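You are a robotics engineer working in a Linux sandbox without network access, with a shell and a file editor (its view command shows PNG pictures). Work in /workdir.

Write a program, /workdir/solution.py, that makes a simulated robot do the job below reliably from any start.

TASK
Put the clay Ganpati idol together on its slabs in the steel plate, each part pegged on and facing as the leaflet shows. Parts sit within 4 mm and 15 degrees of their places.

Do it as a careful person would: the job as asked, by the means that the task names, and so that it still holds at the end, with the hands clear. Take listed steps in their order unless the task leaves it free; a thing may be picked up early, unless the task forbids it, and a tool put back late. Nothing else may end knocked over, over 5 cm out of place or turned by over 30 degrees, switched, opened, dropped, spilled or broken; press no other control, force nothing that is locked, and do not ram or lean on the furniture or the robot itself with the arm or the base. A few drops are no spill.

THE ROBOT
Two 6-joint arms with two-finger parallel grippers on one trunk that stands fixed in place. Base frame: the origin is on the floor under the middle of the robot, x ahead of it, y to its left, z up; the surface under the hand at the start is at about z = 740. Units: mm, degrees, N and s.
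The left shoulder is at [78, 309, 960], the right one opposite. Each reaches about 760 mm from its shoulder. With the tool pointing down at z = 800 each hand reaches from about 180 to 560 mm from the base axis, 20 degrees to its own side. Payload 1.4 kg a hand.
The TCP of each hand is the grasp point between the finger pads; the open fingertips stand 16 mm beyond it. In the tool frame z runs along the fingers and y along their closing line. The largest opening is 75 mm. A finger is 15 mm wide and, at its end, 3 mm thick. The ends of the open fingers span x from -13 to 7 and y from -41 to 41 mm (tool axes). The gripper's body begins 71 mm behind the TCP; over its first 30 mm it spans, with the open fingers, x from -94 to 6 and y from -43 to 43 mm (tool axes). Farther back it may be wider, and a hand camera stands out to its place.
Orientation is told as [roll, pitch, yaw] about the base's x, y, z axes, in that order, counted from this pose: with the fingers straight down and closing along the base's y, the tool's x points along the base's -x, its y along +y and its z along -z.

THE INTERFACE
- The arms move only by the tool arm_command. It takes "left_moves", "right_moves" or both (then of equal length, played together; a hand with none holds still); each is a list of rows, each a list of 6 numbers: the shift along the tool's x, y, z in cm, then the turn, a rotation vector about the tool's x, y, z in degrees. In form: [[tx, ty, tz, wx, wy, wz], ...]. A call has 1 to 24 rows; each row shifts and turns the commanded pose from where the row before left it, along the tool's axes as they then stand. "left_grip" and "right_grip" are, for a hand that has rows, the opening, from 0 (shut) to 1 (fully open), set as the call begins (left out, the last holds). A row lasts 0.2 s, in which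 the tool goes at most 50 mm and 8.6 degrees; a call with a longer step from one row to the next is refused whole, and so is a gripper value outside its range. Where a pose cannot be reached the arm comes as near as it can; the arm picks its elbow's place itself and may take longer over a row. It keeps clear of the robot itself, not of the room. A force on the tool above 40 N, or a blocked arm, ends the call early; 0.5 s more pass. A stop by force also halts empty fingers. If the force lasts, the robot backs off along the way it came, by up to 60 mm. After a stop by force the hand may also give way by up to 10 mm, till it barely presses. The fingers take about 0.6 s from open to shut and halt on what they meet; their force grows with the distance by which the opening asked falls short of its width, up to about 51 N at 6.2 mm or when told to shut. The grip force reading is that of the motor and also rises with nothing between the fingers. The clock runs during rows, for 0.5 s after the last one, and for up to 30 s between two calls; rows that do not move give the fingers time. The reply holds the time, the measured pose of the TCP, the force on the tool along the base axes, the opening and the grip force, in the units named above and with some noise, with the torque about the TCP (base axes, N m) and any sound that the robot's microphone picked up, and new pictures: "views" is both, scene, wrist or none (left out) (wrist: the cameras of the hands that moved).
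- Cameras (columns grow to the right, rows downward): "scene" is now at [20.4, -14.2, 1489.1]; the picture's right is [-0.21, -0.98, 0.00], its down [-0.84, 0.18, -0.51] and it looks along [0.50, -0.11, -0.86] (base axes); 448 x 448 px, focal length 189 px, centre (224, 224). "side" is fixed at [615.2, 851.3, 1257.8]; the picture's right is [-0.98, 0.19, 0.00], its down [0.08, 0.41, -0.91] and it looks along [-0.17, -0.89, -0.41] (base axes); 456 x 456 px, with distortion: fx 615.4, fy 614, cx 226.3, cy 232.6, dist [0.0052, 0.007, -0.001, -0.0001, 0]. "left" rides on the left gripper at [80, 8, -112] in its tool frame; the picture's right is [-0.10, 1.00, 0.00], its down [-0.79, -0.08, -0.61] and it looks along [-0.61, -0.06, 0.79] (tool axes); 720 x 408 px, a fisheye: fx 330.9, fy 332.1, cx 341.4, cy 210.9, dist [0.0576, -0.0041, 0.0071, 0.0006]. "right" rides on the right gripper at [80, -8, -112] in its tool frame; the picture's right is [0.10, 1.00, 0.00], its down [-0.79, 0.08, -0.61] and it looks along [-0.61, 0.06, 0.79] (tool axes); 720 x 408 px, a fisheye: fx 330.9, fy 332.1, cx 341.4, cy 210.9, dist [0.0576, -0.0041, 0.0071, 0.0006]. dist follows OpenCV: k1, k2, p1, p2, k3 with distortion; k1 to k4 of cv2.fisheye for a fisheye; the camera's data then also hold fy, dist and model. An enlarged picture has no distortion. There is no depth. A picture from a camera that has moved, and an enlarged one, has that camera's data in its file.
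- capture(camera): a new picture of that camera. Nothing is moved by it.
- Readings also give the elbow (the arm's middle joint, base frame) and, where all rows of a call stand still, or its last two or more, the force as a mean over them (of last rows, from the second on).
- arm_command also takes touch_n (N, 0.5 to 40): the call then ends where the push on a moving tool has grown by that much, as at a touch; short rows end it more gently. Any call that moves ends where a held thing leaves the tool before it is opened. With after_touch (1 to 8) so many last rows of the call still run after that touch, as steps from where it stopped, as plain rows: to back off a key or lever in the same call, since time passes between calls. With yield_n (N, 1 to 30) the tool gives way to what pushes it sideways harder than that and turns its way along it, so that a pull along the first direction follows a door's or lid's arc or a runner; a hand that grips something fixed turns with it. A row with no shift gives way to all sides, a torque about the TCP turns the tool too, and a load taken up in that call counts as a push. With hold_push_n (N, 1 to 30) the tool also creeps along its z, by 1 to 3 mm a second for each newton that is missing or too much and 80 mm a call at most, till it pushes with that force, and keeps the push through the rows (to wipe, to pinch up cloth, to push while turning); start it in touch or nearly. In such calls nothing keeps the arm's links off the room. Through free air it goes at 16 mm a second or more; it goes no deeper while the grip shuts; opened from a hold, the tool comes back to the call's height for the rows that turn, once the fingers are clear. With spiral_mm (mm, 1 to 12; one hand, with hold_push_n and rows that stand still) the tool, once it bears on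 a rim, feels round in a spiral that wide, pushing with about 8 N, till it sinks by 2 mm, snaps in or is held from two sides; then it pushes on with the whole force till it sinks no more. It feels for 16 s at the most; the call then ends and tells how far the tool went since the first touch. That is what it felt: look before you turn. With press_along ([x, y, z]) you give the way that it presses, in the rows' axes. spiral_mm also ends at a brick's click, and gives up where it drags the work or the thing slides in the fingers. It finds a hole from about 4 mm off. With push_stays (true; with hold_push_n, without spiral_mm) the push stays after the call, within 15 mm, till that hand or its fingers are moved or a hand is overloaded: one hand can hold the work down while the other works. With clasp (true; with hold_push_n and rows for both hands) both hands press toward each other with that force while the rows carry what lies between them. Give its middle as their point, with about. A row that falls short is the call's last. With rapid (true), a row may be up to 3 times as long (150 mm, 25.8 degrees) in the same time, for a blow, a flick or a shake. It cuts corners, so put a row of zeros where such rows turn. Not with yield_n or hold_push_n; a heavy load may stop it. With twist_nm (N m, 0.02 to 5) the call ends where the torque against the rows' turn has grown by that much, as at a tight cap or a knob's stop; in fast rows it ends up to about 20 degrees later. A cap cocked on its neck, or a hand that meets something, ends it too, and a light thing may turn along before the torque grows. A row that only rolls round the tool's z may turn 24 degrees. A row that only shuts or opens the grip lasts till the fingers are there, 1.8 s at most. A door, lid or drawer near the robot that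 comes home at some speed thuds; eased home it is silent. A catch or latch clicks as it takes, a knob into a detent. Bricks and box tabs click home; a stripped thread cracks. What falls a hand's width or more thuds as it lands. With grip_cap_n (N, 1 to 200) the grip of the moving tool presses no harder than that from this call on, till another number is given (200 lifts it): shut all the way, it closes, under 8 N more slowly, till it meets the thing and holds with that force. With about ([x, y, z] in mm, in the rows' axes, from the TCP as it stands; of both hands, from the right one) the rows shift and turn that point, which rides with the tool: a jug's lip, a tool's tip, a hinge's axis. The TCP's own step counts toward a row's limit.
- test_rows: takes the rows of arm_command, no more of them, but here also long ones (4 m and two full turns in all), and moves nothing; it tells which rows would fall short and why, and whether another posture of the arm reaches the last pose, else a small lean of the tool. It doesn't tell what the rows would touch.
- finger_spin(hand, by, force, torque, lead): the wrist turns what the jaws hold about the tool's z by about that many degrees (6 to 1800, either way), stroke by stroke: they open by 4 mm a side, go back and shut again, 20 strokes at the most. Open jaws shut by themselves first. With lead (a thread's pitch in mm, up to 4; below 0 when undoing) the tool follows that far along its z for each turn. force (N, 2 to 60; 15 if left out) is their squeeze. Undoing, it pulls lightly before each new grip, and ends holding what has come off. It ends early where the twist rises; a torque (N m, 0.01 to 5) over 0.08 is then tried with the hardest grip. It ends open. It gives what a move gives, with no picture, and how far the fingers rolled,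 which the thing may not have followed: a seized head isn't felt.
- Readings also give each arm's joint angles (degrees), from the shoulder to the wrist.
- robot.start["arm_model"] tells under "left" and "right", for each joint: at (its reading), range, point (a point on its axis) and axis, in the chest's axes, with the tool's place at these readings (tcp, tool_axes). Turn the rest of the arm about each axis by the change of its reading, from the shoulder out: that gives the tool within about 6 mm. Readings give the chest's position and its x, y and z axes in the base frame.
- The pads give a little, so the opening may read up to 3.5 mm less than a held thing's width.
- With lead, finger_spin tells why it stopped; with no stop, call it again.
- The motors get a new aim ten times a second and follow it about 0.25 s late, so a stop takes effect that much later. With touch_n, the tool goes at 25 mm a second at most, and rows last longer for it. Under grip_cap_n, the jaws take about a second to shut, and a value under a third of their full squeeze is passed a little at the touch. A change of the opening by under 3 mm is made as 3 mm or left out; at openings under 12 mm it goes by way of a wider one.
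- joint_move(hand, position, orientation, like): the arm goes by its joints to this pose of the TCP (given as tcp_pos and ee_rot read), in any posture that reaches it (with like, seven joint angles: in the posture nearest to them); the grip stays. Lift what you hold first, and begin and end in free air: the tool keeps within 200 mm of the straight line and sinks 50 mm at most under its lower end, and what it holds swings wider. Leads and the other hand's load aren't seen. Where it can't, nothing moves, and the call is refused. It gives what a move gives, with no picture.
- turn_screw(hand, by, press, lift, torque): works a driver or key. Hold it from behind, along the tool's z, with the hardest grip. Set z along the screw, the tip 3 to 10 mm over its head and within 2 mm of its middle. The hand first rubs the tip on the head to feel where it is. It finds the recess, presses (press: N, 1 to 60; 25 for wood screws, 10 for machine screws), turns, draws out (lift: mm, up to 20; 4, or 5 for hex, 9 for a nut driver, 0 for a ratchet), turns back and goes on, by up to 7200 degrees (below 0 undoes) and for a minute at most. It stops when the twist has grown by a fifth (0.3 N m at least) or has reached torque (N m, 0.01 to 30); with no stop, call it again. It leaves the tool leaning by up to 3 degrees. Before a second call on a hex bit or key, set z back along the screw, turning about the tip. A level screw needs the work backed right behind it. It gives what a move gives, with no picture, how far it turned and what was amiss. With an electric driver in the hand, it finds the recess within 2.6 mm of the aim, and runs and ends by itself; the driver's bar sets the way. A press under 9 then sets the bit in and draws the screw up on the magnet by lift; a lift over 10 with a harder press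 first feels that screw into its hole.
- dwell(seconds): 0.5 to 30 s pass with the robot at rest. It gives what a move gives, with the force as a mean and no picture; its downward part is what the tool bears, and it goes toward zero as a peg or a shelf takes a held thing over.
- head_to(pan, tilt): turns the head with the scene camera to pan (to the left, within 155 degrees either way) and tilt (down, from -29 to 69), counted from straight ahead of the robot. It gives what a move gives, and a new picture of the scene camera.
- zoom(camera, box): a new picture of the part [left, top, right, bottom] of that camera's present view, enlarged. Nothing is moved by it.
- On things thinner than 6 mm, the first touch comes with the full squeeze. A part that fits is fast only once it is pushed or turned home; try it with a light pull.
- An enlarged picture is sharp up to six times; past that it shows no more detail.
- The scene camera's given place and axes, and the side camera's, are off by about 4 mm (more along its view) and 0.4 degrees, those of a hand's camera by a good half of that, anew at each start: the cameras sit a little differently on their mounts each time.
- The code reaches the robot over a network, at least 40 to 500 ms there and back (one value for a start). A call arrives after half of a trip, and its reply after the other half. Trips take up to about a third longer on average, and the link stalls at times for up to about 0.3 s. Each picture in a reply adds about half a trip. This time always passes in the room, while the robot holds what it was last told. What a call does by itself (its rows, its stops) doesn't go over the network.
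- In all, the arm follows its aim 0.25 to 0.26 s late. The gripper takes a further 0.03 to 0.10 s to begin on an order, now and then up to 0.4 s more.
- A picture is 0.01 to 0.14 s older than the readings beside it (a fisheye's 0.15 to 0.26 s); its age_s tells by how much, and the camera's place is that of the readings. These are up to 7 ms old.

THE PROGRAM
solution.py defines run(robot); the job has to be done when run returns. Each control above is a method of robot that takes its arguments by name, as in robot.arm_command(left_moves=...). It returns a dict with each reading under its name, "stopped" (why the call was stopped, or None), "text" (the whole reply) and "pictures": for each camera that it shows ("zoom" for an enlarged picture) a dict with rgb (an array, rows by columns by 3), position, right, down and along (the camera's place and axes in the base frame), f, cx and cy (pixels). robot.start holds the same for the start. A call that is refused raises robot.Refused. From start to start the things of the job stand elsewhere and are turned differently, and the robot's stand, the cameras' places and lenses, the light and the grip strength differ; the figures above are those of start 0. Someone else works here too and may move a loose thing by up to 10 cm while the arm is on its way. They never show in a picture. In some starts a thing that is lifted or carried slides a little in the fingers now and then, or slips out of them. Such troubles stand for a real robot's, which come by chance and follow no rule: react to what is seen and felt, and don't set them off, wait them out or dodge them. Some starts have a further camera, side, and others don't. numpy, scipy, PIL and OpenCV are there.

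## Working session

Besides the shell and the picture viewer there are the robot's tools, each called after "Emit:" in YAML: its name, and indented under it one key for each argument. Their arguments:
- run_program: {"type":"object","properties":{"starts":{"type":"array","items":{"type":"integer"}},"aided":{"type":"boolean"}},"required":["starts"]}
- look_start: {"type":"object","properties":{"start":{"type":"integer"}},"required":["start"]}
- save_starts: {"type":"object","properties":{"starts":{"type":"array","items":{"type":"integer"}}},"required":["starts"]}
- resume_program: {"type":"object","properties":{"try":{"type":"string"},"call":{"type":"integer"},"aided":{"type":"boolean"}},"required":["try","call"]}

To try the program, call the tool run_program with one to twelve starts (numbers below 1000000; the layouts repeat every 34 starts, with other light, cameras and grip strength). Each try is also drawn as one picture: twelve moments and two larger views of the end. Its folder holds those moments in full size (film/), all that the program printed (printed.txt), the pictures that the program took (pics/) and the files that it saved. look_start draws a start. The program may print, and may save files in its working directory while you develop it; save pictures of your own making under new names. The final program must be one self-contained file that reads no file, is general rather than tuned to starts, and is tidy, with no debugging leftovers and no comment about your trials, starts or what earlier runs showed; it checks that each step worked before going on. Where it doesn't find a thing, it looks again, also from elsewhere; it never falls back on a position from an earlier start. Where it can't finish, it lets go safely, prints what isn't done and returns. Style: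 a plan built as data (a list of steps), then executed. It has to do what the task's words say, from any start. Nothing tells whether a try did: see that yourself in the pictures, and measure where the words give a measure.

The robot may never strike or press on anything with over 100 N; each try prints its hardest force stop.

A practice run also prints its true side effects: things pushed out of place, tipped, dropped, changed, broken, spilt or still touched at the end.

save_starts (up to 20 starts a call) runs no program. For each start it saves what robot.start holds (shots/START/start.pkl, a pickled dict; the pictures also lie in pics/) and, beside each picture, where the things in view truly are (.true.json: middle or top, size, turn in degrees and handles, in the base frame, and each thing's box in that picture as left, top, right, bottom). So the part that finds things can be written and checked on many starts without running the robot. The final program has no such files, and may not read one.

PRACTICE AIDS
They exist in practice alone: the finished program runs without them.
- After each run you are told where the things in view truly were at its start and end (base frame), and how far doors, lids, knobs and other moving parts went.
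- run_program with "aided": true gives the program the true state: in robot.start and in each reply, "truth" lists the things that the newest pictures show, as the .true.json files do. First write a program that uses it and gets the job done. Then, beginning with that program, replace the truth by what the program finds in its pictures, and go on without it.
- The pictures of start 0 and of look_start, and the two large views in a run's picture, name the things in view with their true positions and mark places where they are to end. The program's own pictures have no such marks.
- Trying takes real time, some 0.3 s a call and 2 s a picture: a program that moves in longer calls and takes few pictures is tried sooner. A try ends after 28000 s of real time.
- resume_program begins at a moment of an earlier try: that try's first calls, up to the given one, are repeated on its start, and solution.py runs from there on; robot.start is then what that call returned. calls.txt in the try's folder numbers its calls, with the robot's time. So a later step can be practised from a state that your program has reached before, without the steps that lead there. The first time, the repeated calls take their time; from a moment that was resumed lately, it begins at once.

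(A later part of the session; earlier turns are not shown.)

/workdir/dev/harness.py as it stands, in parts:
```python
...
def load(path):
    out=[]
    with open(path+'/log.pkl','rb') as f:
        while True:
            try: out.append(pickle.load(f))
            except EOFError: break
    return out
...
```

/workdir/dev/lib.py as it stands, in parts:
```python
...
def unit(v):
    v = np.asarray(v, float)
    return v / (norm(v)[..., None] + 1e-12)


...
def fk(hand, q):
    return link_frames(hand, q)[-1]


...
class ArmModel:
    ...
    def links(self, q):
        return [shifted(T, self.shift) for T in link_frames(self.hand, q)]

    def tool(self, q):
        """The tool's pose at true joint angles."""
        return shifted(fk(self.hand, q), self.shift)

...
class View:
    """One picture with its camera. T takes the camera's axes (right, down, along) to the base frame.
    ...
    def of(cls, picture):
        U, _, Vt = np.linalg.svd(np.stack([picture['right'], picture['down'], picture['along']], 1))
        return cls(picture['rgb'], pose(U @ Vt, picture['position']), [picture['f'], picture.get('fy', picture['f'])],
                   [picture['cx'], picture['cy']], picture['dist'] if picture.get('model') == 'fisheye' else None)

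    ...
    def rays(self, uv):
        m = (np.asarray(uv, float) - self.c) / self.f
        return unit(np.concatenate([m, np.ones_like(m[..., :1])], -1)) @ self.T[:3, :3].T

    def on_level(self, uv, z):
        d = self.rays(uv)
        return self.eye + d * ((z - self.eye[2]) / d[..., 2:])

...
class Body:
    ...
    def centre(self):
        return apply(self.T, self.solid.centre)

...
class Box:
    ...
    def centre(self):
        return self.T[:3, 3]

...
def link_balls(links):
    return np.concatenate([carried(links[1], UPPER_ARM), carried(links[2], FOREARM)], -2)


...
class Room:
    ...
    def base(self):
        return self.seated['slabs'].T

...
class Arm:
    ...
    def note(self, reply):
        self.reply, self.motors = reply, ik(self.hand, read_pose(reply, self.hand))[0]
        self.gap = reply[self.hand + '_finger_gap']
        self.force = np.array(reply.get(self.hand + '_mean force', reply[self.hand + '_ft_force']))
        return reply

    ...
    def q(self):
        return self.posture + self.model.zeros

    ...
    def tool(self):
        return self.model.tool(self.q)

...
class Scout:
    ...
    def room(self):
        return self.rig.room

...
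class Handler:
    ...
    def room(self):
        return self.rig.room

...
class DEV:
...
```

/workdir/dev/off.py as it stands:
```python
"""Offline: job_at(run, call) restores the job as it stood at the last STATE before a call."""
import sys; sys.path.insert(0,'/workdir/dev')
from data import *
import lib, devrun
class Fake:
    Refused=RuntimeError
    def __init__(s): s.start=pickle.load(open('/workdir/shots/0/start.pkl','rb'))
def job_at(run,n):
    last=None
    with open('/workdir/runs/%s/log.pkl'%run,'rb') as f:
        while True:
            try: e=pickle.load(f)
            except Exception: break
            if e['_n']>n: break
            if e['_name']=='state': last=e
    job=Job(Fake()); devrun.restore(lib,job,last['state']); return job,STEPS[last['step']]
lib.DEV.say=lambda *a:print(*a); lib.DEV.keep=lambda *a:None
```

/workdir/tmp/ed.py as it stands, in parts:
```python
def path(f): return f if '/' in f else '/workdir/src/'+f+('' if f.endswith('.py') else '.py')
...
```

```bash
cd /workdir && cat src/49_recognise.py src/48_survey.py
```

```text
# ======================================================================== telling the loose parts and how they lie

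class Piece(Body):
    """A part at a pose. share is how much of its outline the pictures bore out; sure tells that close ones did."""

    def __init__(self, kind, T, share=0.0, worth=0.0):
        super().__init__(kind.solid, T)
        self.kind, self.share, self.worth, self.sure = kind, share, worth, False


def set_down(kind, T, boards, way=-Z):
    """The pose moved along a way until the part rests on the table or a board."""
    points, way = apply(T, kind.solid.points[::7]), way / -way[2]
    drop = points[:, 2].min() - TABLE - 6
    for _ in range(2):
        drop = (points[:, 2] - level_at(boards, points + drop * way)).min()
    return shifted(T, drop * way)


def stood_up(R):
    return rot(np.cross(R[:, 2], Z), angle(R[:, 2], Z)) @ R


def unexplained(view, known):
    """The map of clay without what known bodies cover."""
    clay = view.clay.copy()
    for body in known:
        if isinstance(body, Body):
            clay[silhouette(body, view, 1.5)] = 0
    return clay


def suggestions(view, region, kinds, boards, whole):
    """Pieces whose outline suits a region of a picture that faces it, or a part of it; the likeliest first."""
    pieces = []
    for kind in kinds:
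        level = BOARD - 6 + (-kind.low[2] if kind is HALO else 0.5 * kind.solid.radius)
        scale = view.scale(view.on_level(view.c, level))
        areas = region.sum() / scale ** 2 * np.array((0.7, 1.45) if whole else (0.15, 3))
        worth, axes, uv = likenesses(kind.solid, view, scale, region, areas)
        tilts = angle(axes[:, :, 2], Z)
        for pool, count in ((tilts < 17, 2), (tilts >= 17, 4)):
            for _ in range(count if kind.alike < ROUND else count // 2):
                if pool.any():
                    k = np.flatnonzero(pool)[worth[pool].argmax()]
                    R, centre = stood_up(axes[k]) if tilts[k] < 17 else axes[k], view.on_level(uv[k], level)
                    T = set_down(kind, pose(R, centre - R @ kind.solid.centre), boards, centre - view.eye)
                    pieces.append(Piece(kind, T, worth=worth[k] * (1.15 if tilts[k] < 17 else 1)))
                    like = angle(axes[:, :, 2], R[:, 2]) < 30
                    pool &= ~(like & ((angle(axes[:, :, 0], R[:, 0]) < 30) | (kind.alike == ROUND)))
    return sorted(pieces, key=lambda piece: -piece.worth)[:14 if whole else 24]


def tested(pieces, views, known):
    """The pieces fitted to pictures from one side or more, the one that explains them best first."""
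    gains = [unexplained(view, known) - 2 * (1 - view.clay) * view.rgb.any(2) for view in views]
    results = []
    for piece in pieces:
        upright, alone = piece.T[2, 2] > 0.999, len(views) == 1
        chain = loosely(piece.T, piece.centre, (1.5, 1.5, 15) if upright else 15, (6, 6, 1.5 if alone else 3))
        shots = [Shot(view, () if alone else loosely(view.T, piece.centre, 0, 0.8), {piece: (piece.solid, chain)}, known)
                 for view in views]
        fit(shots, np.maximum(piece.radius / np.array([9, 13, 20, 40]), [2.5, 2, 1.3, 1]), max(1.2, piece.radius / 28))
        share, length = agreement(shots, piece)
        result = Piece(piece.kind, end_of(chain), share, (share - 1) * length)
        for shot, gain in zip(shots, gains):
            scale = shot.picture.scale(pieces[0].centre)
            result.worth += gain[silhouette(result, shot.view)].sum() / scale ** 2 / 12
            if piece in shot.rims:
                outline = grown(marked(shot.view, shot.traced(piece)[2]), max(1.1, piece.radius / 28) * scale)
                result.worth += norm(shot.view.edges[outline]).sum() / scale / 2
        result.worth -= len(views) * (piece.kind is not TRUNK) * min(angle(result.T[:3, 2], Z) / 3, 14)
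        results.append(result)
    return sorted(results, key=lambda piece: -piece.worth)


def recognise(view, wanted, known, boards, possible):
    """Finds loose parts of the wanted kinds in a picture, apart from known bodies, where possible(piece) holds."""
    wanted, known, found = list(wanted), list(known), []
    for whole, least in ((True, 0.72), (False, 0.6), (False, 0.45)):
        options = []
        for blob in blobs(grown(grown(unexplained(view, known) > 0.5, -2), 2), 60) if wanted else ():
            uv = pixels_of(blob)
            centre = view.on_level((uv.min(0) + uv.max(0)) / 2, BOARD + 10)
            size = norm(uv.max(0) - uv.min(0)) / 2 / view.scale(centre)
            if 7 < size < 240 and possible(centre):
                close = view.facing(centre, size + 25, 1.6)
                region = close.repaint(view, np.uint8(blob)) > 0
                likely = tested(suggestions(close, region, dict.fromkeys(wanted), boards, whole), [close], known)
                options.append([piece for piece in likely if piece.worth > 0.75 * likely[0].worth or not whole])
        while options := [rest for option in options if (rest := [piece for piece in option if piece.kind in wanted])]:
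            best = options.pop(int(np.argmax([option[0].share for option in options])))[0]
            if best.share > least and best.worth > 0:
                wanted.remove(best.kind)
                known.append(front_kept(best, X - Z / 4))
                found.append(best)
    return found


def close_ups(piece, views):
    return [view.facing(piece.centre, 1.15 * piece.radius + 22, np.clip(90 / piece.radius, 1.4, 2.6)) for view in views]


def identify(piece, views, known, boards):
    """The piece as close pictures from several sides show it, whichever way it was thought to lie."""
    centre, views, pieces = piece.centre, close_ups(piece, views), [piece]
    for view in views:
        near = np.zeros(view.clay.shape, np.uint8)
        cv2.circle(near, np.int32(view.c), int((piece.radius + 10) * view.scale(centre)), 1, -1)
        region = (unexplained(view, known) > 0.5) & (near > 0)
        if region.sum() > 100:
            pieces += suggestions(view, region, [piece.kind], boards, False)
    best = tested(pieces, views, known)[0]
    count = 1 if piece.kind.alike > 1 else 2 if best.share > 0.87 else 10
    axes = [R @ rot(Z, 360 * k / count) for R in (best.T[:3, :3], frame(Z, best.T[:3, 0])) for k in range(count)]
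    pieces = [Piece(best.kind, pose(R, best.centre - R @ best.solid.centre)) for R in axes]
    return front_kept(tested(pieces, views, known)[0], piece.T[:3, 1])


def front_kept(piece, back):
    """The outlines of the halo and the belly don't tell their fronts; this takes their backs to point a given way."""
    if piece.kind in (HALO, BELLY):
        turns = piece.T @ pose(rot(Z, np.arange(0, 360, 180 if piece.kind is HALO else 1)))
        piece.T = turns[(turns[:, :3, 1] @ back).argmax()]
    return piece
# ======================================================================== what stands on the table

BOARD = TABLE + 12
FIXTURES = {'left': [((137.5, 56.5), (22, 22), 69), ((48, 62.5), (6, 6), 12)],
            'right': [((126, -52), (6, 32), 12), ((49, -63), (6, 6), 12)]}


@dataclass(eq=False)
class Box:
    T: np.ndarray
    half: np.ndarray

    @property
    def centre(self):
        return self.T[:3, 3]

    @property
    def radius(self):
        return norm(self.half)

    @classmethod
    def standing(cls, centre, size, yaw, top):
        return cls(pose(rot(Z, yaw), (*centre, top - 100)), np.array([size[0] / 2, size[1] / 2, 100]))

    def distance(self, points):
        return block((points - self.T[:3, 3]) @ self.T[:3, :3], 0, self.half)

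    def looms(self, _):
        return 180

    def hides(self, points, eye):
        starts, ways = apply(inv(self.T), points), (eye - points) @ self.T[:3, :3] + 1e-9
        faces = (np.array([-self.half, self.half])[:, None] - starts) / ways
        return faces.min(0).max(1, initial=0) < faces.max(0).min(1, initial=1)


def level_at(boards, points):
    """The height of the table, or of the last of the boards, under points."""
    level = np.full(np.shape(points)[:-1], TABLE)
    for board in boards:
        level[board.distance(points * np.array([1, 1, 0]) + Z * TABLE) < 0] = board.centre[2] + board.half[2]
    return level


def blobs(mask, least):
    """The connected pieces of a mask that have so many pixels at least, the largest first."""
    _, labels, stats, _ = cv2.connectedComponentsWithStats(np.uint8(mask))
    sizes = stats[:, cv2.CC_STAT_AREA]
    return (labels == k for k in np.argsort(-sizes) if k and sizes[k] >= least)


def pixels_of(mask):
    return np.argwhere(mask)[:, ::-1] + 0.5


def grown(mask, pixels):
    """A mask widened, or narrowed by a negative number."""
    disc = cv2.getStructuringElement(cv2.MORPH_ELLIPSE, (2 * int(abs(pixels) + 0.5) + 1,) * 2)
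    return (cv2.dilate if pixels > 0 else cv2.erode)(np.uint8(mask), disc) > 0


def marked(view, uv):
    mask = np.zeros(view.rgb.shape[:2], bool)
    mask[tuple(uv[view.shows(uv, 0)].astype(int).T[::-1])] = True
    return mask


def silhouette(body, view, margin=0.0):
    mask, scale = marked(view, view.project(apply(body.T, body.solid.points))), view.scale(body.centre)
    return grown(grown(mask, (margin + 1) * scale), -scale) if mask.any() else mask


def mosaic(tiles, whole, low, high):
    """Enlarged pictures from one eye, matched in brightness to the whole one, as one that looks straight down."""
    eye, scale = whole.eye, 1.2
    size = np.int32(scale * np.subtract(high, low))
    plan = View(np.zeros((*size, 3), np.uint8), pose(frame(-Z, -Y), eye), scale * (eye[2] - TABLE),
                scale * (np.array(high) - eye[:2])[::-1])
    total, weights = np.zeros((*size, 3), np.float32), np.full((*size, 1), 1e-6, np.float32)
    for tile in tiles:
        height, width = tile.rgb.shape[:2]
        uv = np.dstack(np.meshgrid(np.linspace(20, width - 20, 25), np.linspace(20, height - 20, 25)))
        gain = np.median((sample(whole.rgb, whole.project(eye + 500 * tile.rays(uv))) + 1.0) / (sample(tile.rgb, uv) + 1.0),
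                         (0, 1))
        weight = plan.repaint(tile, np.float32(np.outer(np.hanning(height), np.hanning(width)) ** 2))[..., None]
        total += plan.repaint(tile) * np.float32(gain) * weight
        weights += weight
    total /= weights
    plan.rgb = np.uint8(np.minimum(total * (165 / np.percentile(total[::8, ::8].mean(2), 70)), 255))
    return plan


def oblong(plan, mask, level):
    """The middle, the size and the turn of the least oblong round a mask, at a height."""
    return cv2.minAreaRect(np.float32(plan.on_level(pixels_of(mask), level)[:, :2]))


def find_base(plan):
    """The slabs' pose: they are the largest oblong of clay. Its height tells by how much the camera's is off."""
    found = []
    for blob in itertools.islice(blobs(grown(grown(plan.clay > 0.5, 8), -8), 15000), 4):
        centre, size, yaw = oblong(plan, blob, TABLE + 15)
        if 140 < min(size) and max(size) < 330:
            close = plan.facing(np.array([*centre, TABLE]), 190, 1.3)
            for turn in (0, 90, 180, 270):
                T = pose(rot(Z, yaw + turn), (*centre, TABLE))
                chain = loosely(T, T[:3, 3], (0, 0, 8), (25, 25, 7))
                shots = [Shot(close, (), {SLABS: (SLABS.solid, chain)})]
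                slide(shots, chain[1], (32, 32, 0))
                fit(shots, (6, 5, 4, 3, 2, 1.5), 2.5)
                found.append((agreement(shots, SLABS)[0], end_of(chain)))
                log('base', found[-1][0], found[-1][1][:3, 3])  # dev
    share, T = max(found, key=lambda entry: entry[0], default=(0, None))
    return T if share > 0.3 else None


def fixtures_on(board, side):
    """Boxes round the post and the pegs that stand on the board on one side of the plate."""
    yaw = (np.degrees(np.arctan2(board.T[1, 0], board.T[0, 0])) + 45) % 90 - 45
    return [Box.standing((board.centre + rot(Z, yaw) @ [*place, 0])[:2], size, yaw, BOARD + height)
            for place, size, height in FIXTURES[side]]


def find_furniture(plan, base):
    """The boards, and boxes round what else is in the way: their fixtures, cloth, pots, and last the leaflet."""
    r, g, _ = np.moveaxis(np.log(cv2.GaussianBlur(plan.rgb, (0, 0), 1) + np.float32(8)), 2, 0)
    plate = cv2.circle(np.zeros(r.shape, np.uint8), np.int32(plan.project(base[:3, 3] + 12 * Z)), 190, 1, -1) > 0
    redness = r - g - np.median((r - g)[plan.rgb.any(2) & (r > 4.6)])
    ruddy = grown(grown(grown((redness > 0.17) & ~plate, -2), 7), -5)
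    boards, others = [], []
    for blob in blobs(ruddy, 1500):
        body, (centre, size, yaw) = grown(grown(blob, -16), 16), oblong(plan, blob, BOARD - 4)
        if body.sum() > 50000 and np.median(redness[blob]) < 0.6:
            boards.append(Box.standing(*oblong(plan, body, BOARD - 4), BOARD))
            others += fixtures_on(boards[-1], 'left' if centre[1] > base[1, 3] else 'right')
        elif min(size) > 35 and centre[0] > base[0, 3] - 200:
            others.append(Box.standing(centre, np.subtract(size, 16), yaw, TABLE + 32))
    ink = cv2.morphologyEx(g, cv2.MORPH_BLACKHAT, np.ones((7, 7), np.uint8)) > 0.1
    ink &= ~(plate | grown(plan.clay > 0.5, 10) | grown(ruddy | ~plan.rgb.any(2), 7))
    return boards, [*others, find_leaflet(plan.on_level(pixels_of(ink), TABLE), base[:3, 3])]


def find_leaflet(ink, plate):
    """A box behind the leaflet, which leans back: its foot is a long line of ink with bare table before it."""
    found = []
    for yaw in np.arange(-24, 24, 0.5):
        T = pose(rot(Z, yaw - 90), plate)
        cells = np.histogram2d(*apply(inv(T), ink).T[:2], (np.arange(-320, 324, 4), np.arange(110, 330, 2)))[0] > 0
        line = (cells[:, :-1] | cells[:, 1:]).sum(0)
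        for k in range(12, 75):
            found.append((line[k] - 2 * line[k - 12:k - 5].mean(), T @ pose(p=(0, 111 + 2 * k, 0)), cells[:, k - 1:k + 20]))
    _, T, cells = max(found, key=lambda entry: entry[0])
    inked = np.convolve(np.minimum(cells.sum(1), 3) - 0.5, np.ones(104), 'valid')
    return Box(T @ pose(rot(X, -34), (4 * inked.argmax() - 112, -8, 0)) @ pose(p=(0, 100, 130)), np.array([228, 100, 200]))
```

```bash
cd /workdir && cat dev/met.py; ls runs; ls runs/025_start61 | head; cat dev/say.sh; cat dev/show.py
```

```text
"""python dev/met.py run...: for each 'fingers met something', what the hand was nearest to."""
import sys; sys.path.insert(0,'/workdir/dev')
from off import *
lib.DEV.say=lambda *a:None
def name(o,room):
    if isinstance(o,Piece): return o.kind.shape.__name__
    if isinstance(o,Balls): return 'rim' if len(o.balls)==90 else 'ball'
    return 'table' if o.half[1]>1400 else 'board' if abs(o.centre[2]+100-BOARD+1.5)<.1 else 'box%d'%o.half[0]
def stops(run,pat='fingers met'):
    S=[l.split() for l in open(f'/workdir/runs/{run}/say.txt')]; E=load('/workdir/runs/'+run)
    for l in S:
        if pat not in ' '.join(l): continue
        n=int(l[0]); job,st=job_at(run,n-1); pk=[x for x in S if len(x)>2 and x[2] in('PICK','onward') and int(x[0])<=n][-1]
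        C=[e for e in E if e['_name']=='creep' and int(pk[0])<e['_n']<=n]; c=max(C,key=lambda e:e['v'][2])
        calls=[e for e in E if e['_name']=='arm_command' and e['_n']<=c['_n']]; r=calls[-1]; hand='left' if 'left_moves' in r['_args'] else 'right'
        arm=job.rig.arms[hand=='right']; arm.note(r); arm.aim=fk(hand,arm.motors)
        sg=[e for e in E if e['_name']=='sight' and e['_n']<=c['_n']][-1]; k,T=sg['shots'][-1]['things']['p']; p=Piece(getattr(lib,k),T); room=job.room
        room.loose=[o for o in room.loose if not(o.kind is p.kind and norm(o.centre-p.centre)<40)]
        yield n,c,pk,arm,p,room,job
if __name__=='__main__':
  for run in sys.argv[1:]:
    for n,c,pk,arm,p,room,job in stops(run):
        q=arm.q; links=arm.model.links(q); out=[]
        for part,balls in (('f',carried(links[6],finger_balls(arm.gap))),('w',carried(links[6],wrist_balls())),('l',link_balls(links))):
            g=sorted((float(clearance([o],balls,40)),name(o,room)+'*'*(o is p)) for o in [p,*room.obstacles()]); out+=[f'{part}:{nm} {d:.1f}' for d,nm in g[:3] if d<(5 if part=='f' else 14)]
        print(run[-2:],n,*pk[2:6][:4*(pk[2]=='PICK')],'left %.1f'%c['v'][0],'F',c['v'][3],'p',p.centre.round(),'dz %.1f'%(p.T-room.resting(p))[2,3],'tilt %.0f'%angle(arm.tool[:3,2],-Z),'|',*out)
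002_start1
003_start1
004_start1
005_start0
005_start12
005_start2
005_start3
006_start13
006_start2
006_start9
007_start0
007_start1
007_start10
007_start14
007_start15
007_start17
007_start19
007_start3
007_start4
007_start5
007_start6
007_start7
008_start13
009_start13
009_start5
009_start9
010_start13
010_start5
010_start9
011_start13
011_start2
011_start5
011_start9
012_start13
012_start5
012_start9
013_start5
013_start9
014_start11
014_start12
014_start16
014_start2
014_start8
014_start9
015_start5
015_start9
016_start13
016_start5
016_start9
017_start0
017_start13
017_start4
017_start5
017_start6
017_start9
018_start1
018_start10
018_start14
018_start2
018_start7
018_start8
019_start8
020_start35
020_start36
020_start37
020_start42
020_start44
020_start48
020_start49
020_start51
021_start69
021_start70
021_start71
021_start72
021_start76
021_start77
021_start80
021_start83
022_start102
022_start103
022_start105
022_start108
022_start110
022_start112
022_start113
022_start116
022_start117
022_start120
023_start20
023_start21
023_start22
023_start23
023_start24
023_start25
023_start26
023_start27
023_start28
023_start29
024_start27
025_start54
025_start55
025_start56
025_start57
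025_start58
025_start59
025_start60
025_start61
025_start62
025_start63
calls.txt
film
film.png
log.pkl
pics
printed.txt
say.txt
solution.py
#!/bin/bash
# say.sh run first last : lines of say.txt between two call numbers, without the fit details
awk -v a=$2 -v b=$3 '$1+0>=a && $1+0<=b' /workdir/runs/$1/say.txt | sed 's/np.float64(\([-0-9.inf]*\))/\1/g' | grep -v "${4:-fitted}" | cut -c1-150
"""python dev/show.py run n1 n2 ...: draws the fits logged at those call numbers;  c a b: creep lines"""
import sys; sys.path.insert(0,'/workdir/dev')
from data import *
import lib
def body(t): return Body(getattr(lib,t[0]).solid,t[1])
def view_of(d):
    v=View(cv2.imdecode(d['jpg'],1),d['T'],d['f'],d['c']); v.hand=d['hand']; v.hidden_by=[body(t) for t in d['hidden']]; return v
def score(sh):
    for n in sh.rims:
        _,_,uv,d=sh.traced(n); m,s=nearest_edges(sh.picture,uv,d,.9); sh.matches[n]=1.5*np.array([(np.minimum(2*s,1)*np.exp(-(m/.9)**4)).sum(),len(uv)])
def shot_of(s):
    sh=Shot(view_of(s['view']),(),{n:(getattr(lib,k).solid,(T,)) for n,(k,T) in s['things'].items()},[body(t) for t in s['blockers']]); sh.trace(1.5); score(sh); return sh
def draw(sh,size=380):
    im=sh.picture.rgb.copy(); k=size/im.shape[1]; im=cv2.resize(im,(size,size),interpolation=cv2.INTER_AREA if k<1 else cv2.INTER_LINEAR)
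    for n in sh.rims:
        _,_,uv,d=sh.traced(n); m,s=nearest_edges(sh.picture,uv,d,.9)
        for p,a in zip(uv,(s>.2)&(abs(m)<.8)): cv2.circle(im,tuple((p*k*16-8).astype(int)),10,(0,255,0) if a else (255,0,0),-1,cv2.LINE_AA,4)
    return im
def sheet(ims,cols=4,out='/workdir/tmp/a.png'):
    cols=min(cols,len(ims)); ims=ims+[ims[0]*0]*(-len(ims)%cols); cv2.imwrite(out,np.concatenate([np.concatenate(ims[i:i+cols],1) for i in range(0,len(ims),cols)])[...,::-1])
if __name__=='__main__':
    L=load('/workdir/runs/'+sys.argv[1])
    if sys.argv[2]=='c':
        for e in L:
            if e['_name']=='creep' and int(sys.argv[3])<=e['_n']<=int(sys.argv[4]): l,a,p,f=e['v']; print(e['_n'],'%.1f'%l,a,'%.1f'%p,f)
    else:
        ims=[]
        for e in L:
            if 'shots' in e and str(e['_n']) in sys.argv[2:]:
                for s in e['shots'][-2:]: im=draw(shot_of(s)); cv2.putText(im,'%d %s'%(e['_n'],e['_name']),(4,14),0,.45,(255,255,0)); ims.append(im)
        sheet(ims)
```

```bash
cd /workdir && bash dev/say.sh 025_start61 860 960 | head -30; grep -h "blocked\|was stopped\|force" runs/02[0-5]_start*/printed.txt | sort | uniq -c | sort -rn | head -20; ls shots | head -30; ls shots/0 shots/0/pics
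```

```text
865 t1230 sighted 0.93 [ 0.4  0.3 -0.2] [-0.1  0.2 -0.2]
871 t1236 sighted 0.86 [-0.2  0.   0.3] [-0.1  0.4 -0.2]
879 t1247 gripped 13.4 13.5 16.9 [-0.8 -0.8 -0.3]
886 t1256 load 1 0.8 [-0.9  0.1  0.5] [0.6 0.2 0.6] 13.5
886 t1256 STATE mouse cpu 135
886 t1256 onward [(2.4, 'seat')]
886 t1256 way True
892 t1263 load 1 0.86 [ 1.5 -0.5  0.7] [ 1.8 -1.4 -3.7] 12.0
894 t1266 STOPPED stopped in row 13 (right hand): the arm was blocked (forearm on something outside); the commanded pose is now the measured one
895 t1268 TROUBLE mouse the right arm stopped in row 13 (right hand): the arm was blocked (forearm on something outside); the commanded pose is now th
899 t1272 STATE mouse cpu 136
901 t1273 STOPPED stopped in row 5 (right hand): the arm was blocked (forearm on something outside); the commanded pose is now the measured one
902 t1275 TROUBLE mouse the right arm stopped in row 5 (right hand): the arm was blocked (forearm on something outside); the commanded pose is now the
906 t1279 STATE mouse cpu 136
908 t1280 STOPPED stopped in row 5 (right hand): the arm was blocked (forearm on something outside); the commanded pose is now the measured one
909 t1282 TROUBLE mouse the right arm stopped in row 5 (right hand): the arm was blocked (forearm on something outside); the commanded pose is now the
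913 t1286 STATE mouse cpu 136
915 t1287 STOPPED stopped in row 5 (right hand): the arm was blocked (forearm on something outside); the commanded pose is now the measured one
916 t1289 TROUBLE mouse the right arm stopped in row 5 (right hand): the arm was blocked (forearm on something outside); the commanded pose is now the
920 t1292 STATE mouse cpu 136
922 t1294 STOPPED stopped in row 5 (right hand): the arm was blocked (forearm on something outside); the commanded pose is now the measured one
923 t1296 TROUBLE mouse the right arm stopped in row 5 (right hand): the arm was blocked (forearm on something outside); the commanded pose is now the
927 t1299 STATE mouse cpu 136
929 t1301 STOPPED stopped in row 5 (right hand): the arm was blocked (forearm on something outside); the commanded pose is now the measured one
930 t1303 TROUBLE mouse the right arm stopped in row 5 (right hand): the arm was blocked (forearm on something outside); the commanded pose is now the
934 t1306 STATE chest cpu 136
936 t1308 STOPPED stopped in row 5 (right hand): the arm was blocked (forearm on something outside); the commanded pose is now the measured one
937 t1310 TROUBLE chest the right arm stopped in row 5 (right hand): the arm was blocked (forearm on something outside); the commanded pose is now the
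941 t1313 STATE chest cpu 136
943 t1315 STOPPED stopped in row 5 (right hand): the arm was blocked (forearm on something outside); the commanded pose is now the measured one
      7 chest: the right arm stopped in row 5 (right hand): the arm was blocked (forearm on something outside); the commanded pose is now the measured one
      5 mouse: the right arm stopped in row 5 (right hand): the arm was blocked (forearm on something outside); the commanded pose is now the measured one
      3 blessing arm: the right arm stopped in row 5 (right hand): the arm was blocked (forearm on something outside); the commanded pose is now the measured one
      2 belly: the left arm stopped in row 6 (left hand): the arm was blocked; the commanded pose is now the measured one
      1 trunk: the right arm stopped in row 20 (right hand): the arm was blocked (forearm on something outside); the commanded pose is now the measured one
      1 mouse: the right arm stopped in row 13 (right hand): the arm was blocked (forearm on something outside); the commanded pose is now the measured one
      1 head: the left arm stopped in row 6 (left hand): the arm was blocked (hand on something outside); the commanded pose is now the measured one
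      1 blessing arm: the right arm stopped in row 4 (right hand): the arm was blocked; the commanded pose is now the measured one
0
1
10
11
12
13
14
15
16
17
18
19
2
3
4
5
6
7
8
9
shots/0:
pics
start.pkl

shots/0/pics:
000_left.json
000_left.png
000_left.true.json
000_right.json
000_right.png
000_right.true.json
000_scene.json
000_scene.png
000_scene.true.json
000_side.json
000_side.png
000_side.true.json
```

View /workdir/start0/pics/000_side.png

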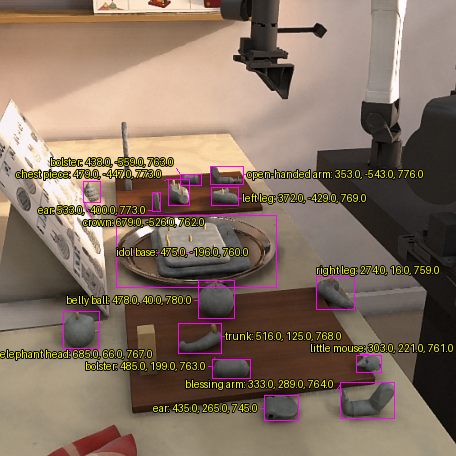

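View /workdir/start0/pics/000_scene.png

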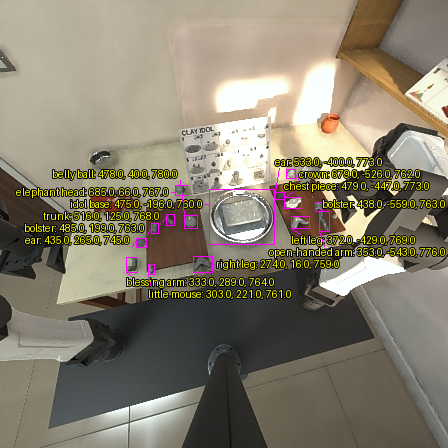

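```bash
cd /workdir && cat > tmp/sh1.py <<'E'
import sys; sys.path.insert(0,'/workdir/dev')
from off import *
lib.DEV.say=lambda *a:None
for run,n in (('025_start61',894),('025_start61',901),('025_start58',3129)):
    E=load('/workdir/runs/'+run)
    r=[e for e in E if e['_name']=='arm_command' and e['_n']==n][0]
    job,st=job_at(run,n-1); arm=job.rig.arms[1]; arm.note(r); arm.aim=fk('right',arm.motors)
    L=arm.model.links(arm.q)
    print(run,n,r['stopped'],'elbow',r['right_elbow'],'q',arm.q.round(),'tcp',arm.tool[:3,3].round(),'F',r['right_ft_force'])
    print(link_balls(L).round()); print([ (b.centre.round()) for b in job.room.boards], job.room.base[:3,3].round())
E
python tmp/sh1.py; cat dev/off.py; cat src/30_camera.py | head -60
```

```text
025_start61 894 stopped in row 13 (right hand): the arm was blocked (forearm on something outside); the commanded pose is now the measured one elbow [94.2, -382.8, 1215.0] q [-68.  15.  82.  84.  26. -32.] tcp [ 220. -557. 1016.] F [0.0, -1.4, 0.2]
[[  74. -332. 1023.   50.]
 [  79. -344. 1072.   50.]
 [  84. -357. 1121.   50.]
 [  89. -369. 1171.   50.]
 [  94. -382. 1220.   50.]
 [ 104. -406. 1267.   45.]
 [ 121. -448. 1263.   45.]
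 [ 138. -489. 1260.   45.]
 [ 154. -531. 1257.   45.]
 [ 171. -572. 1253.   45.]
 [ 188. -614. 1250.   45.]]
[array([505., 270., 652.]), array([ 506., -346.,  652.])] [501. -50. 740.]
025_start61 901 stopped in row 5 (right hand): the arm was blocked (forearm on something outside); the commanded pose is now the measured one elbow [94.0, -382.2, 1215.0] q [-68.  15.  83.  82.  29. -21.] tcp [ 234. -550. 1019.] F [-0.3, 1.1, -1.1]
[[  74. -332. 1023.   50.]
 [  79. -344. 1072.   50.]
 [  84. -356. 1122.   50.]
 [  89. -368. 1171.   50.]
 [  94. -380. 1220.   50.]
 [ 104. -405. 1267.   45.]
 [ 121. -446. 1263.   45.]
 [ 138. -488. 1259.   45.]
 [ 155. -529. 1255.   45.]
 [ 172. -571. 1251.   45.]
 [ 189. -612. 1247.   45.]]
[array([505., 270., 652.]), array([ 506., -346.,  652.])] [501. -50. 740.]
025_start58 3129 stopped in row 20 (right hand): the arm was blocked (forearm on something outside); the commanded pose is now the measured one elbow [283.0, -142.2, 887.1] q [ 36. 108.  14. -81.  17. 120.] tcp [518. 142. 989.] F [-0.2, 0.2, -1.0]
[[ 112. -255.  946.   50.]
 [ 151. -227.  931.   50.]
 [ 191. -198.  915.   50.]
 [ 230. -170.  899.   50.]
 [ 270. -142.  884.   50.]
 [ 305. -117.  916.   45.]
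 [ 337.  -94.  894.   45.]
 [ 369.  -71.  872.   45.]
 [ 401.  -48.  850.   45.]
 [ 433.  -25.  828.   45.]
 [ 465.   -2.  806.   45.]]
[array([457., 166., 652.]), array([ 456., -448.,  652.])] [ 447. -139.  740.]
"""Offline: job_at(run, call) restores the job as it stood at the last STATE before a call."""
import sys; sys.path.insert(0,'/workdir/dev')
from data import *
import lib, devrun
class Fake:
    Refused=RuntimeError
    def __init__(s): s.start=pickle.load(open('/workdir/shots/0/start.pkl','rb'))
def job_at(run,n):
    last=None
    with open('/workdir/runs/%s/log.pkl'%run,'rb') as f:
        while True:
            try: e=pickle.load(f)
            except Exception: break
            if e['_n']>n: break
            if e['_name']=='state': last=e
    job=Job(Fake()); devrun.restore(lib,job,last['state']); return job,STEPS[last['step']]
lib.DEV.say=lambda *a:print(*a); lib.DEV.keep=lambda *a:None
# ======================================================================== cameras

class View:
    """One picture with its camera. T takes the camera's axes (right, down, along) to the base frame.

    A picture from a gripper also tells its hand, and the grippers' bodies that stood in it."""

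    def __init__(self, rgb, T, f, c, fisheye=None):
        self.rgb, self.T, self.f, self.c, self.fisheye = rgb, T, np.broadcast_to(f, 2), np.asarray(c), fisheye
        self.hand, self.hidden_by = None, []

    @classmethod
    def of(cls, picture):
        U, _, Vt = np.linalg.svd(np.stack([picture['right'], picture['down'], picture['along']], 1))
        return cls(picture['rgb'], pose(U @ Vt, picture['position']), [picture['f'], picture.get('fy', picture['f'])],
                   [picture['cx'], picture['cy']], picture['dist'] if picture.get('model') == 'fisheye' else None)

    @property
    def eye(self):
        return self.T[:3, 3]

    def maps(self):
        band = 16 * max(10, 16000 // self.rgb.shape[1])
        tops = range(0, len(self.rgb), band)
        maps = np.concatenate([clay_maps(self.rgb[max(top - 48, 0):top + band + 48])[min(top, 48):][:band] for top in tops])
        maps *= self.rgb.any(2, keepdims=True)
        covered = grown(grown(self.rgb.any(2), 3), -7)
        return np.ascontiguousarray(maps[..., 0]), np.ascontiguousarray(maps[..., 1:]), covered

    @property
    def clay(self):
        return self.maps[0]

    @property
    def edges(self):
        return self.maps[1]

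    def at(self, T):
        """The same picture with its camera's pose told in another frame."""
        view = copy.copy(self)
        view.T = T
        return view

    def pixels(self, P):
        """Pixels of points given in the camera's axes."""
        if self.fisheye is None:
            return P[..., :2] / np.maximum(P[..., 2:], 1.0) * self.f + self.c
        r = np.hypot(P[..., 0], P[..., 1]) + 1e-9
        a = np.arctan2(r, P[..., 2])
        bent = a * np.polyval([*self.fisheye[::-1], 1], a * a)
        return P[..., :2] * (bent / r)[..., None] * self.f + self.c

    def project(self, points):
        return self.pixels((np.asarray(points, float) - self.eye) @ self.T[:3, :3])

    def rays(self, uv):
        m = (np.asarray(uv, float) - self.c) / self.f
        return unit(np.concatenate([m, np.ones_like(m[..., :1])], -1)) @ self.T[:3, :3].T
```

```bash
cd /workdir && cat > tmp/sh2.py <<'E'
import sys; sys.path.insert(0,'/workdir/dev')
from off import *
S=pickle.load(open('/workdir/shots/0/start.pkl','rb'))
a=S['pictures']['scene']['rgb'][0:200,300:448]; b=S['pictures']['side']['rgb'][0:200,0:296]
cv2.imwrite('/workdir/tmp/a.png',np.concatenate([cv2.resize(a,None,fx=4,fy=4,interpolation=cv2.INTER_CUBIC),cv2.resize(b,None,fx=4,fy=4,interpolation=cv2.INTER_CUBIC)[:,:1000]],1)[...,::-1])
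E
python tmp/sh2.py; bash dev/say.sh 025_start58 3080 3140 | head -30
```

```text
3084 t4845 load 1 0.99 [-0.7  0.8  0.4] [-0.6  0.2 -0.6] 5.8
3084 t4845 STATE trunk cpu 308
3084 t4845 onward [(35.0, 'rest'), (14.6, 'pass')]
3086 t4851 way True
3092 t4858 load 1 0.96 [-1.2 -0.5 -0.5] [ 0.5 -0.6 -0.8] 5.8
3098 t4868 sighted 0.9 [2.  2.5 1.4] [ 0.7 -0.4 -0.8]
3104 t4876 sighted 0.97 [ 0.1 -0.5  0.1] [ 0.1 -0.1 -0.1]
3111 t4886 sighted 0.93 [-0.8 -0.2 -0.1] [ 0.1 -0.1 -0.1]
3117 t4896 gripped 16.4 17.3 16.1 [ 1.3  0.5 -1.2]
3125 t4907 load 1 1.0 [ 0.6  0.2 -0.3] [0.3 0.6 0.1] 17.3
3125 t4907 STATE trunk cpu 311
3125 t4907 onward []
3125 t4907 way False
3129 t4921 STOPPED stopped in row 20 (right hand): the arm was blocked (forearm on something outside); the commanded pose is now the measured one
3130 t4923 TROUBLE trunk the right arm stopped in row 20 (right hand): the arm was blocked (forearm on something outside); the commanded pose is now t
3134 t4927 STATE trunk cpu 314
```

View /workdir/tmp/a.png

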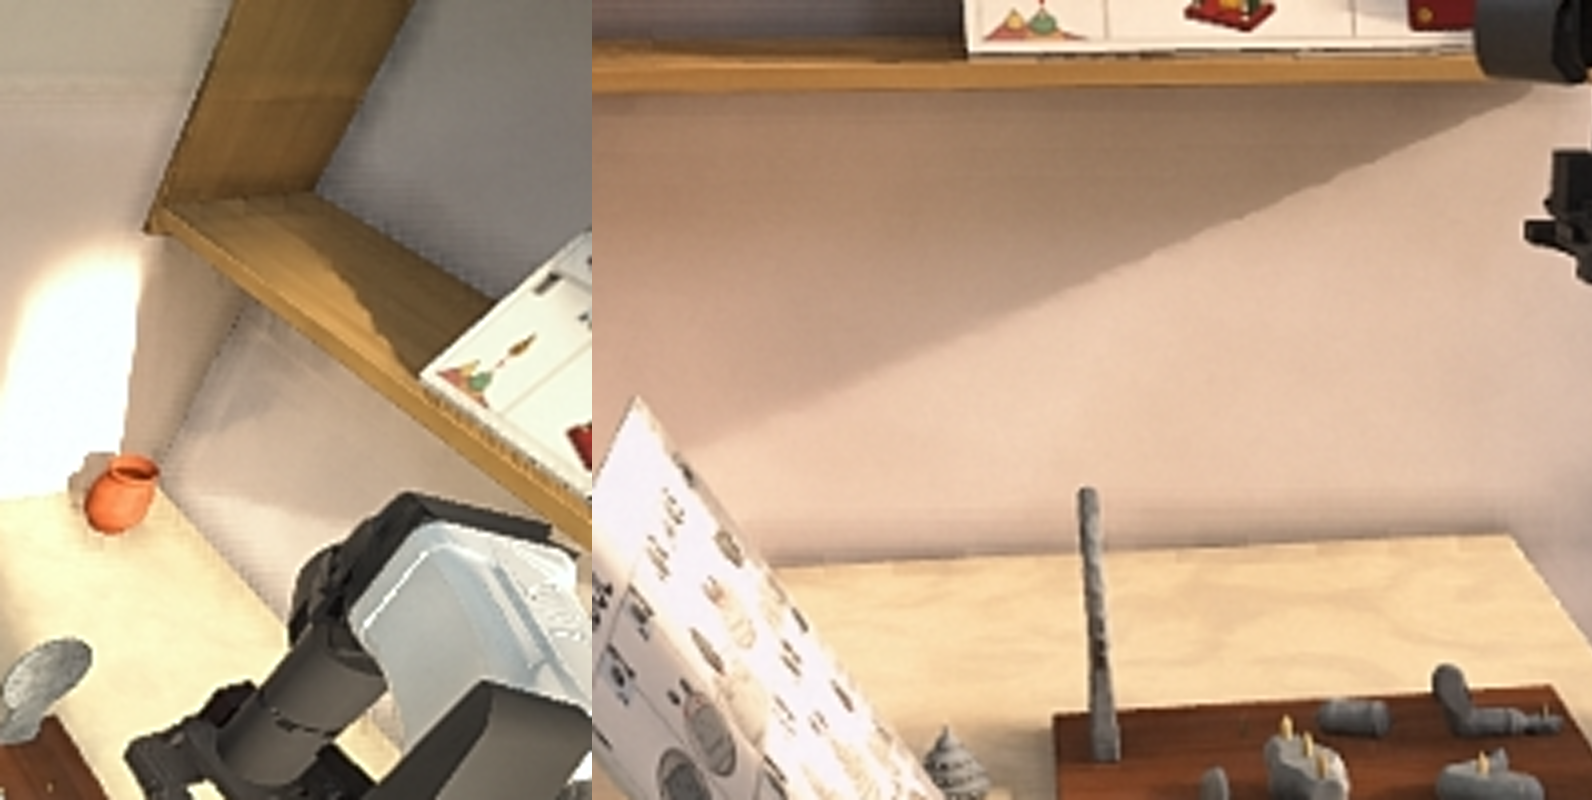

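```bash
cd /workdir && cat > tmp/sh3.py <<'E'
import sys; sys.path.insert(0,'/workdir/dev')
from off import *
S=pickle.load(open('/workdir/shots/0/start.pkl','rb'))
a=View.of(S['pictures']['scene']); b=View.of(S['pictures']['side'])
def plane(v,p,q):
    r=v.rays(np.array([p,q])); n=unit(np.cross(*r)); return n,n@v.eye,r
def meet(v,uv,pl):
    r=v.rays(np.array(uv)); return v.eye+r*((pl[1]-pl[0]@v.eye)/(r@pl[0]))[...,None]
ps=plane(a,(340,58),(435,130))
print(meet(b,[(2,23.2),(214,20),(235,20.5)],ps).round())
print('table end',b.on_level(np.array([(60,142),(229,134)]),740).round(), a.on_level(np.array([(339,121),(370,157)]),740).round())
pt=plane(a,(342,52),(448,126)); print('top',meet(b,[(2,16),(214,14)],pt).round())
print('poster corner',meet(b,[(94,14)],plane(a,(405,95),(448,57))).round())
E
python tmp/sh3.py; python - <<'E'
import sys; sys.path.insert(0,'/workdir/dev')
from off import *
lib.DEV.say=lambda *a:None
import glob,os
for d in sorted(glob.glob('/workdir/runs/02[25]_start*')):
    try: job,st=job_at(os.path.basename(d),400)
    except Exception as e: continue
    print(os.path.basename(d),[b.centre[:2].round() for b in job.room.boards],job.room.base[:2,3].round())
E
```

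```text
[[ 858. -826. 1102.]
 [ 323. -844. 1098.]
 [ 264. -851. 1095.]]
table end [[  768. -1017.   740.]
 [  249. -1010.   740.]] [[ 1082. -1040.   740.]
 [  717. -1032.   740.]]
top [[ 858. -844. 1117.]
 [ 316. -880. 1110.]]
poster corner [[ 633. -831. 1119.]]
022_start102 [array([457., 118.]), array([ 456., -507.])] [ 476. -196.]
022_start103 [array([509., 169.]), array([ 503., -445.])] [ 517. -148.]
022_start105 [array([491.,  65.]), array([ 507., -546.])] [ 535. -239.]
022_start108 [array([406., 167.]), array([ 400., -444.])] [ 432. -141.]
022_start110 [array([505., 216.]), array([ 506., -398.])] [510. -91.]
022_start112 [array([408.,  68.]), array([ 403., -545.])] [ 409. -251.]
022_start113 [array([454.,  66.]), array([ 454., -549.])] [ 478. -240.]
022_start116 [array([402., 121.]), array([ 403., -497.])] [ 417. -183.]
022_start117 [array([506., 216.]), array([ 501., -397.])] [488. -81.]
022_start120 [array([409., 117.]), array([ 394., -501.])] [ 435. -191.]
025_start54 [array([408., 169.]), array([ 406., -445.])] [ 433. -132.]
025_start56 [array([395., 165.]), array([ 404., -450.])] [ 433. -143.]
025_start57 [array([461., 219.]), array([ 460., -395.])] [440. -98.]
025_start58 [array([457., 166.]), array([ 456., -448.])] [ 447. -139.]
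025_start59 [array([420.,  64.]), array([ 390., -549.])] [ 433. -243.]
025_start60 [array([459., 167.]), array([ 455., -448.])] [ 470. -139.]
025_start61 [array([505., 270.]), array([ 506., -346.])] [502. -51.]
025_start62 [array([402., 267.]), array([ 421., -343.])] [395. -34.]
025_start63 [array([510., 115.]), array([ 502., -499.])] [ 516. -184.]
```

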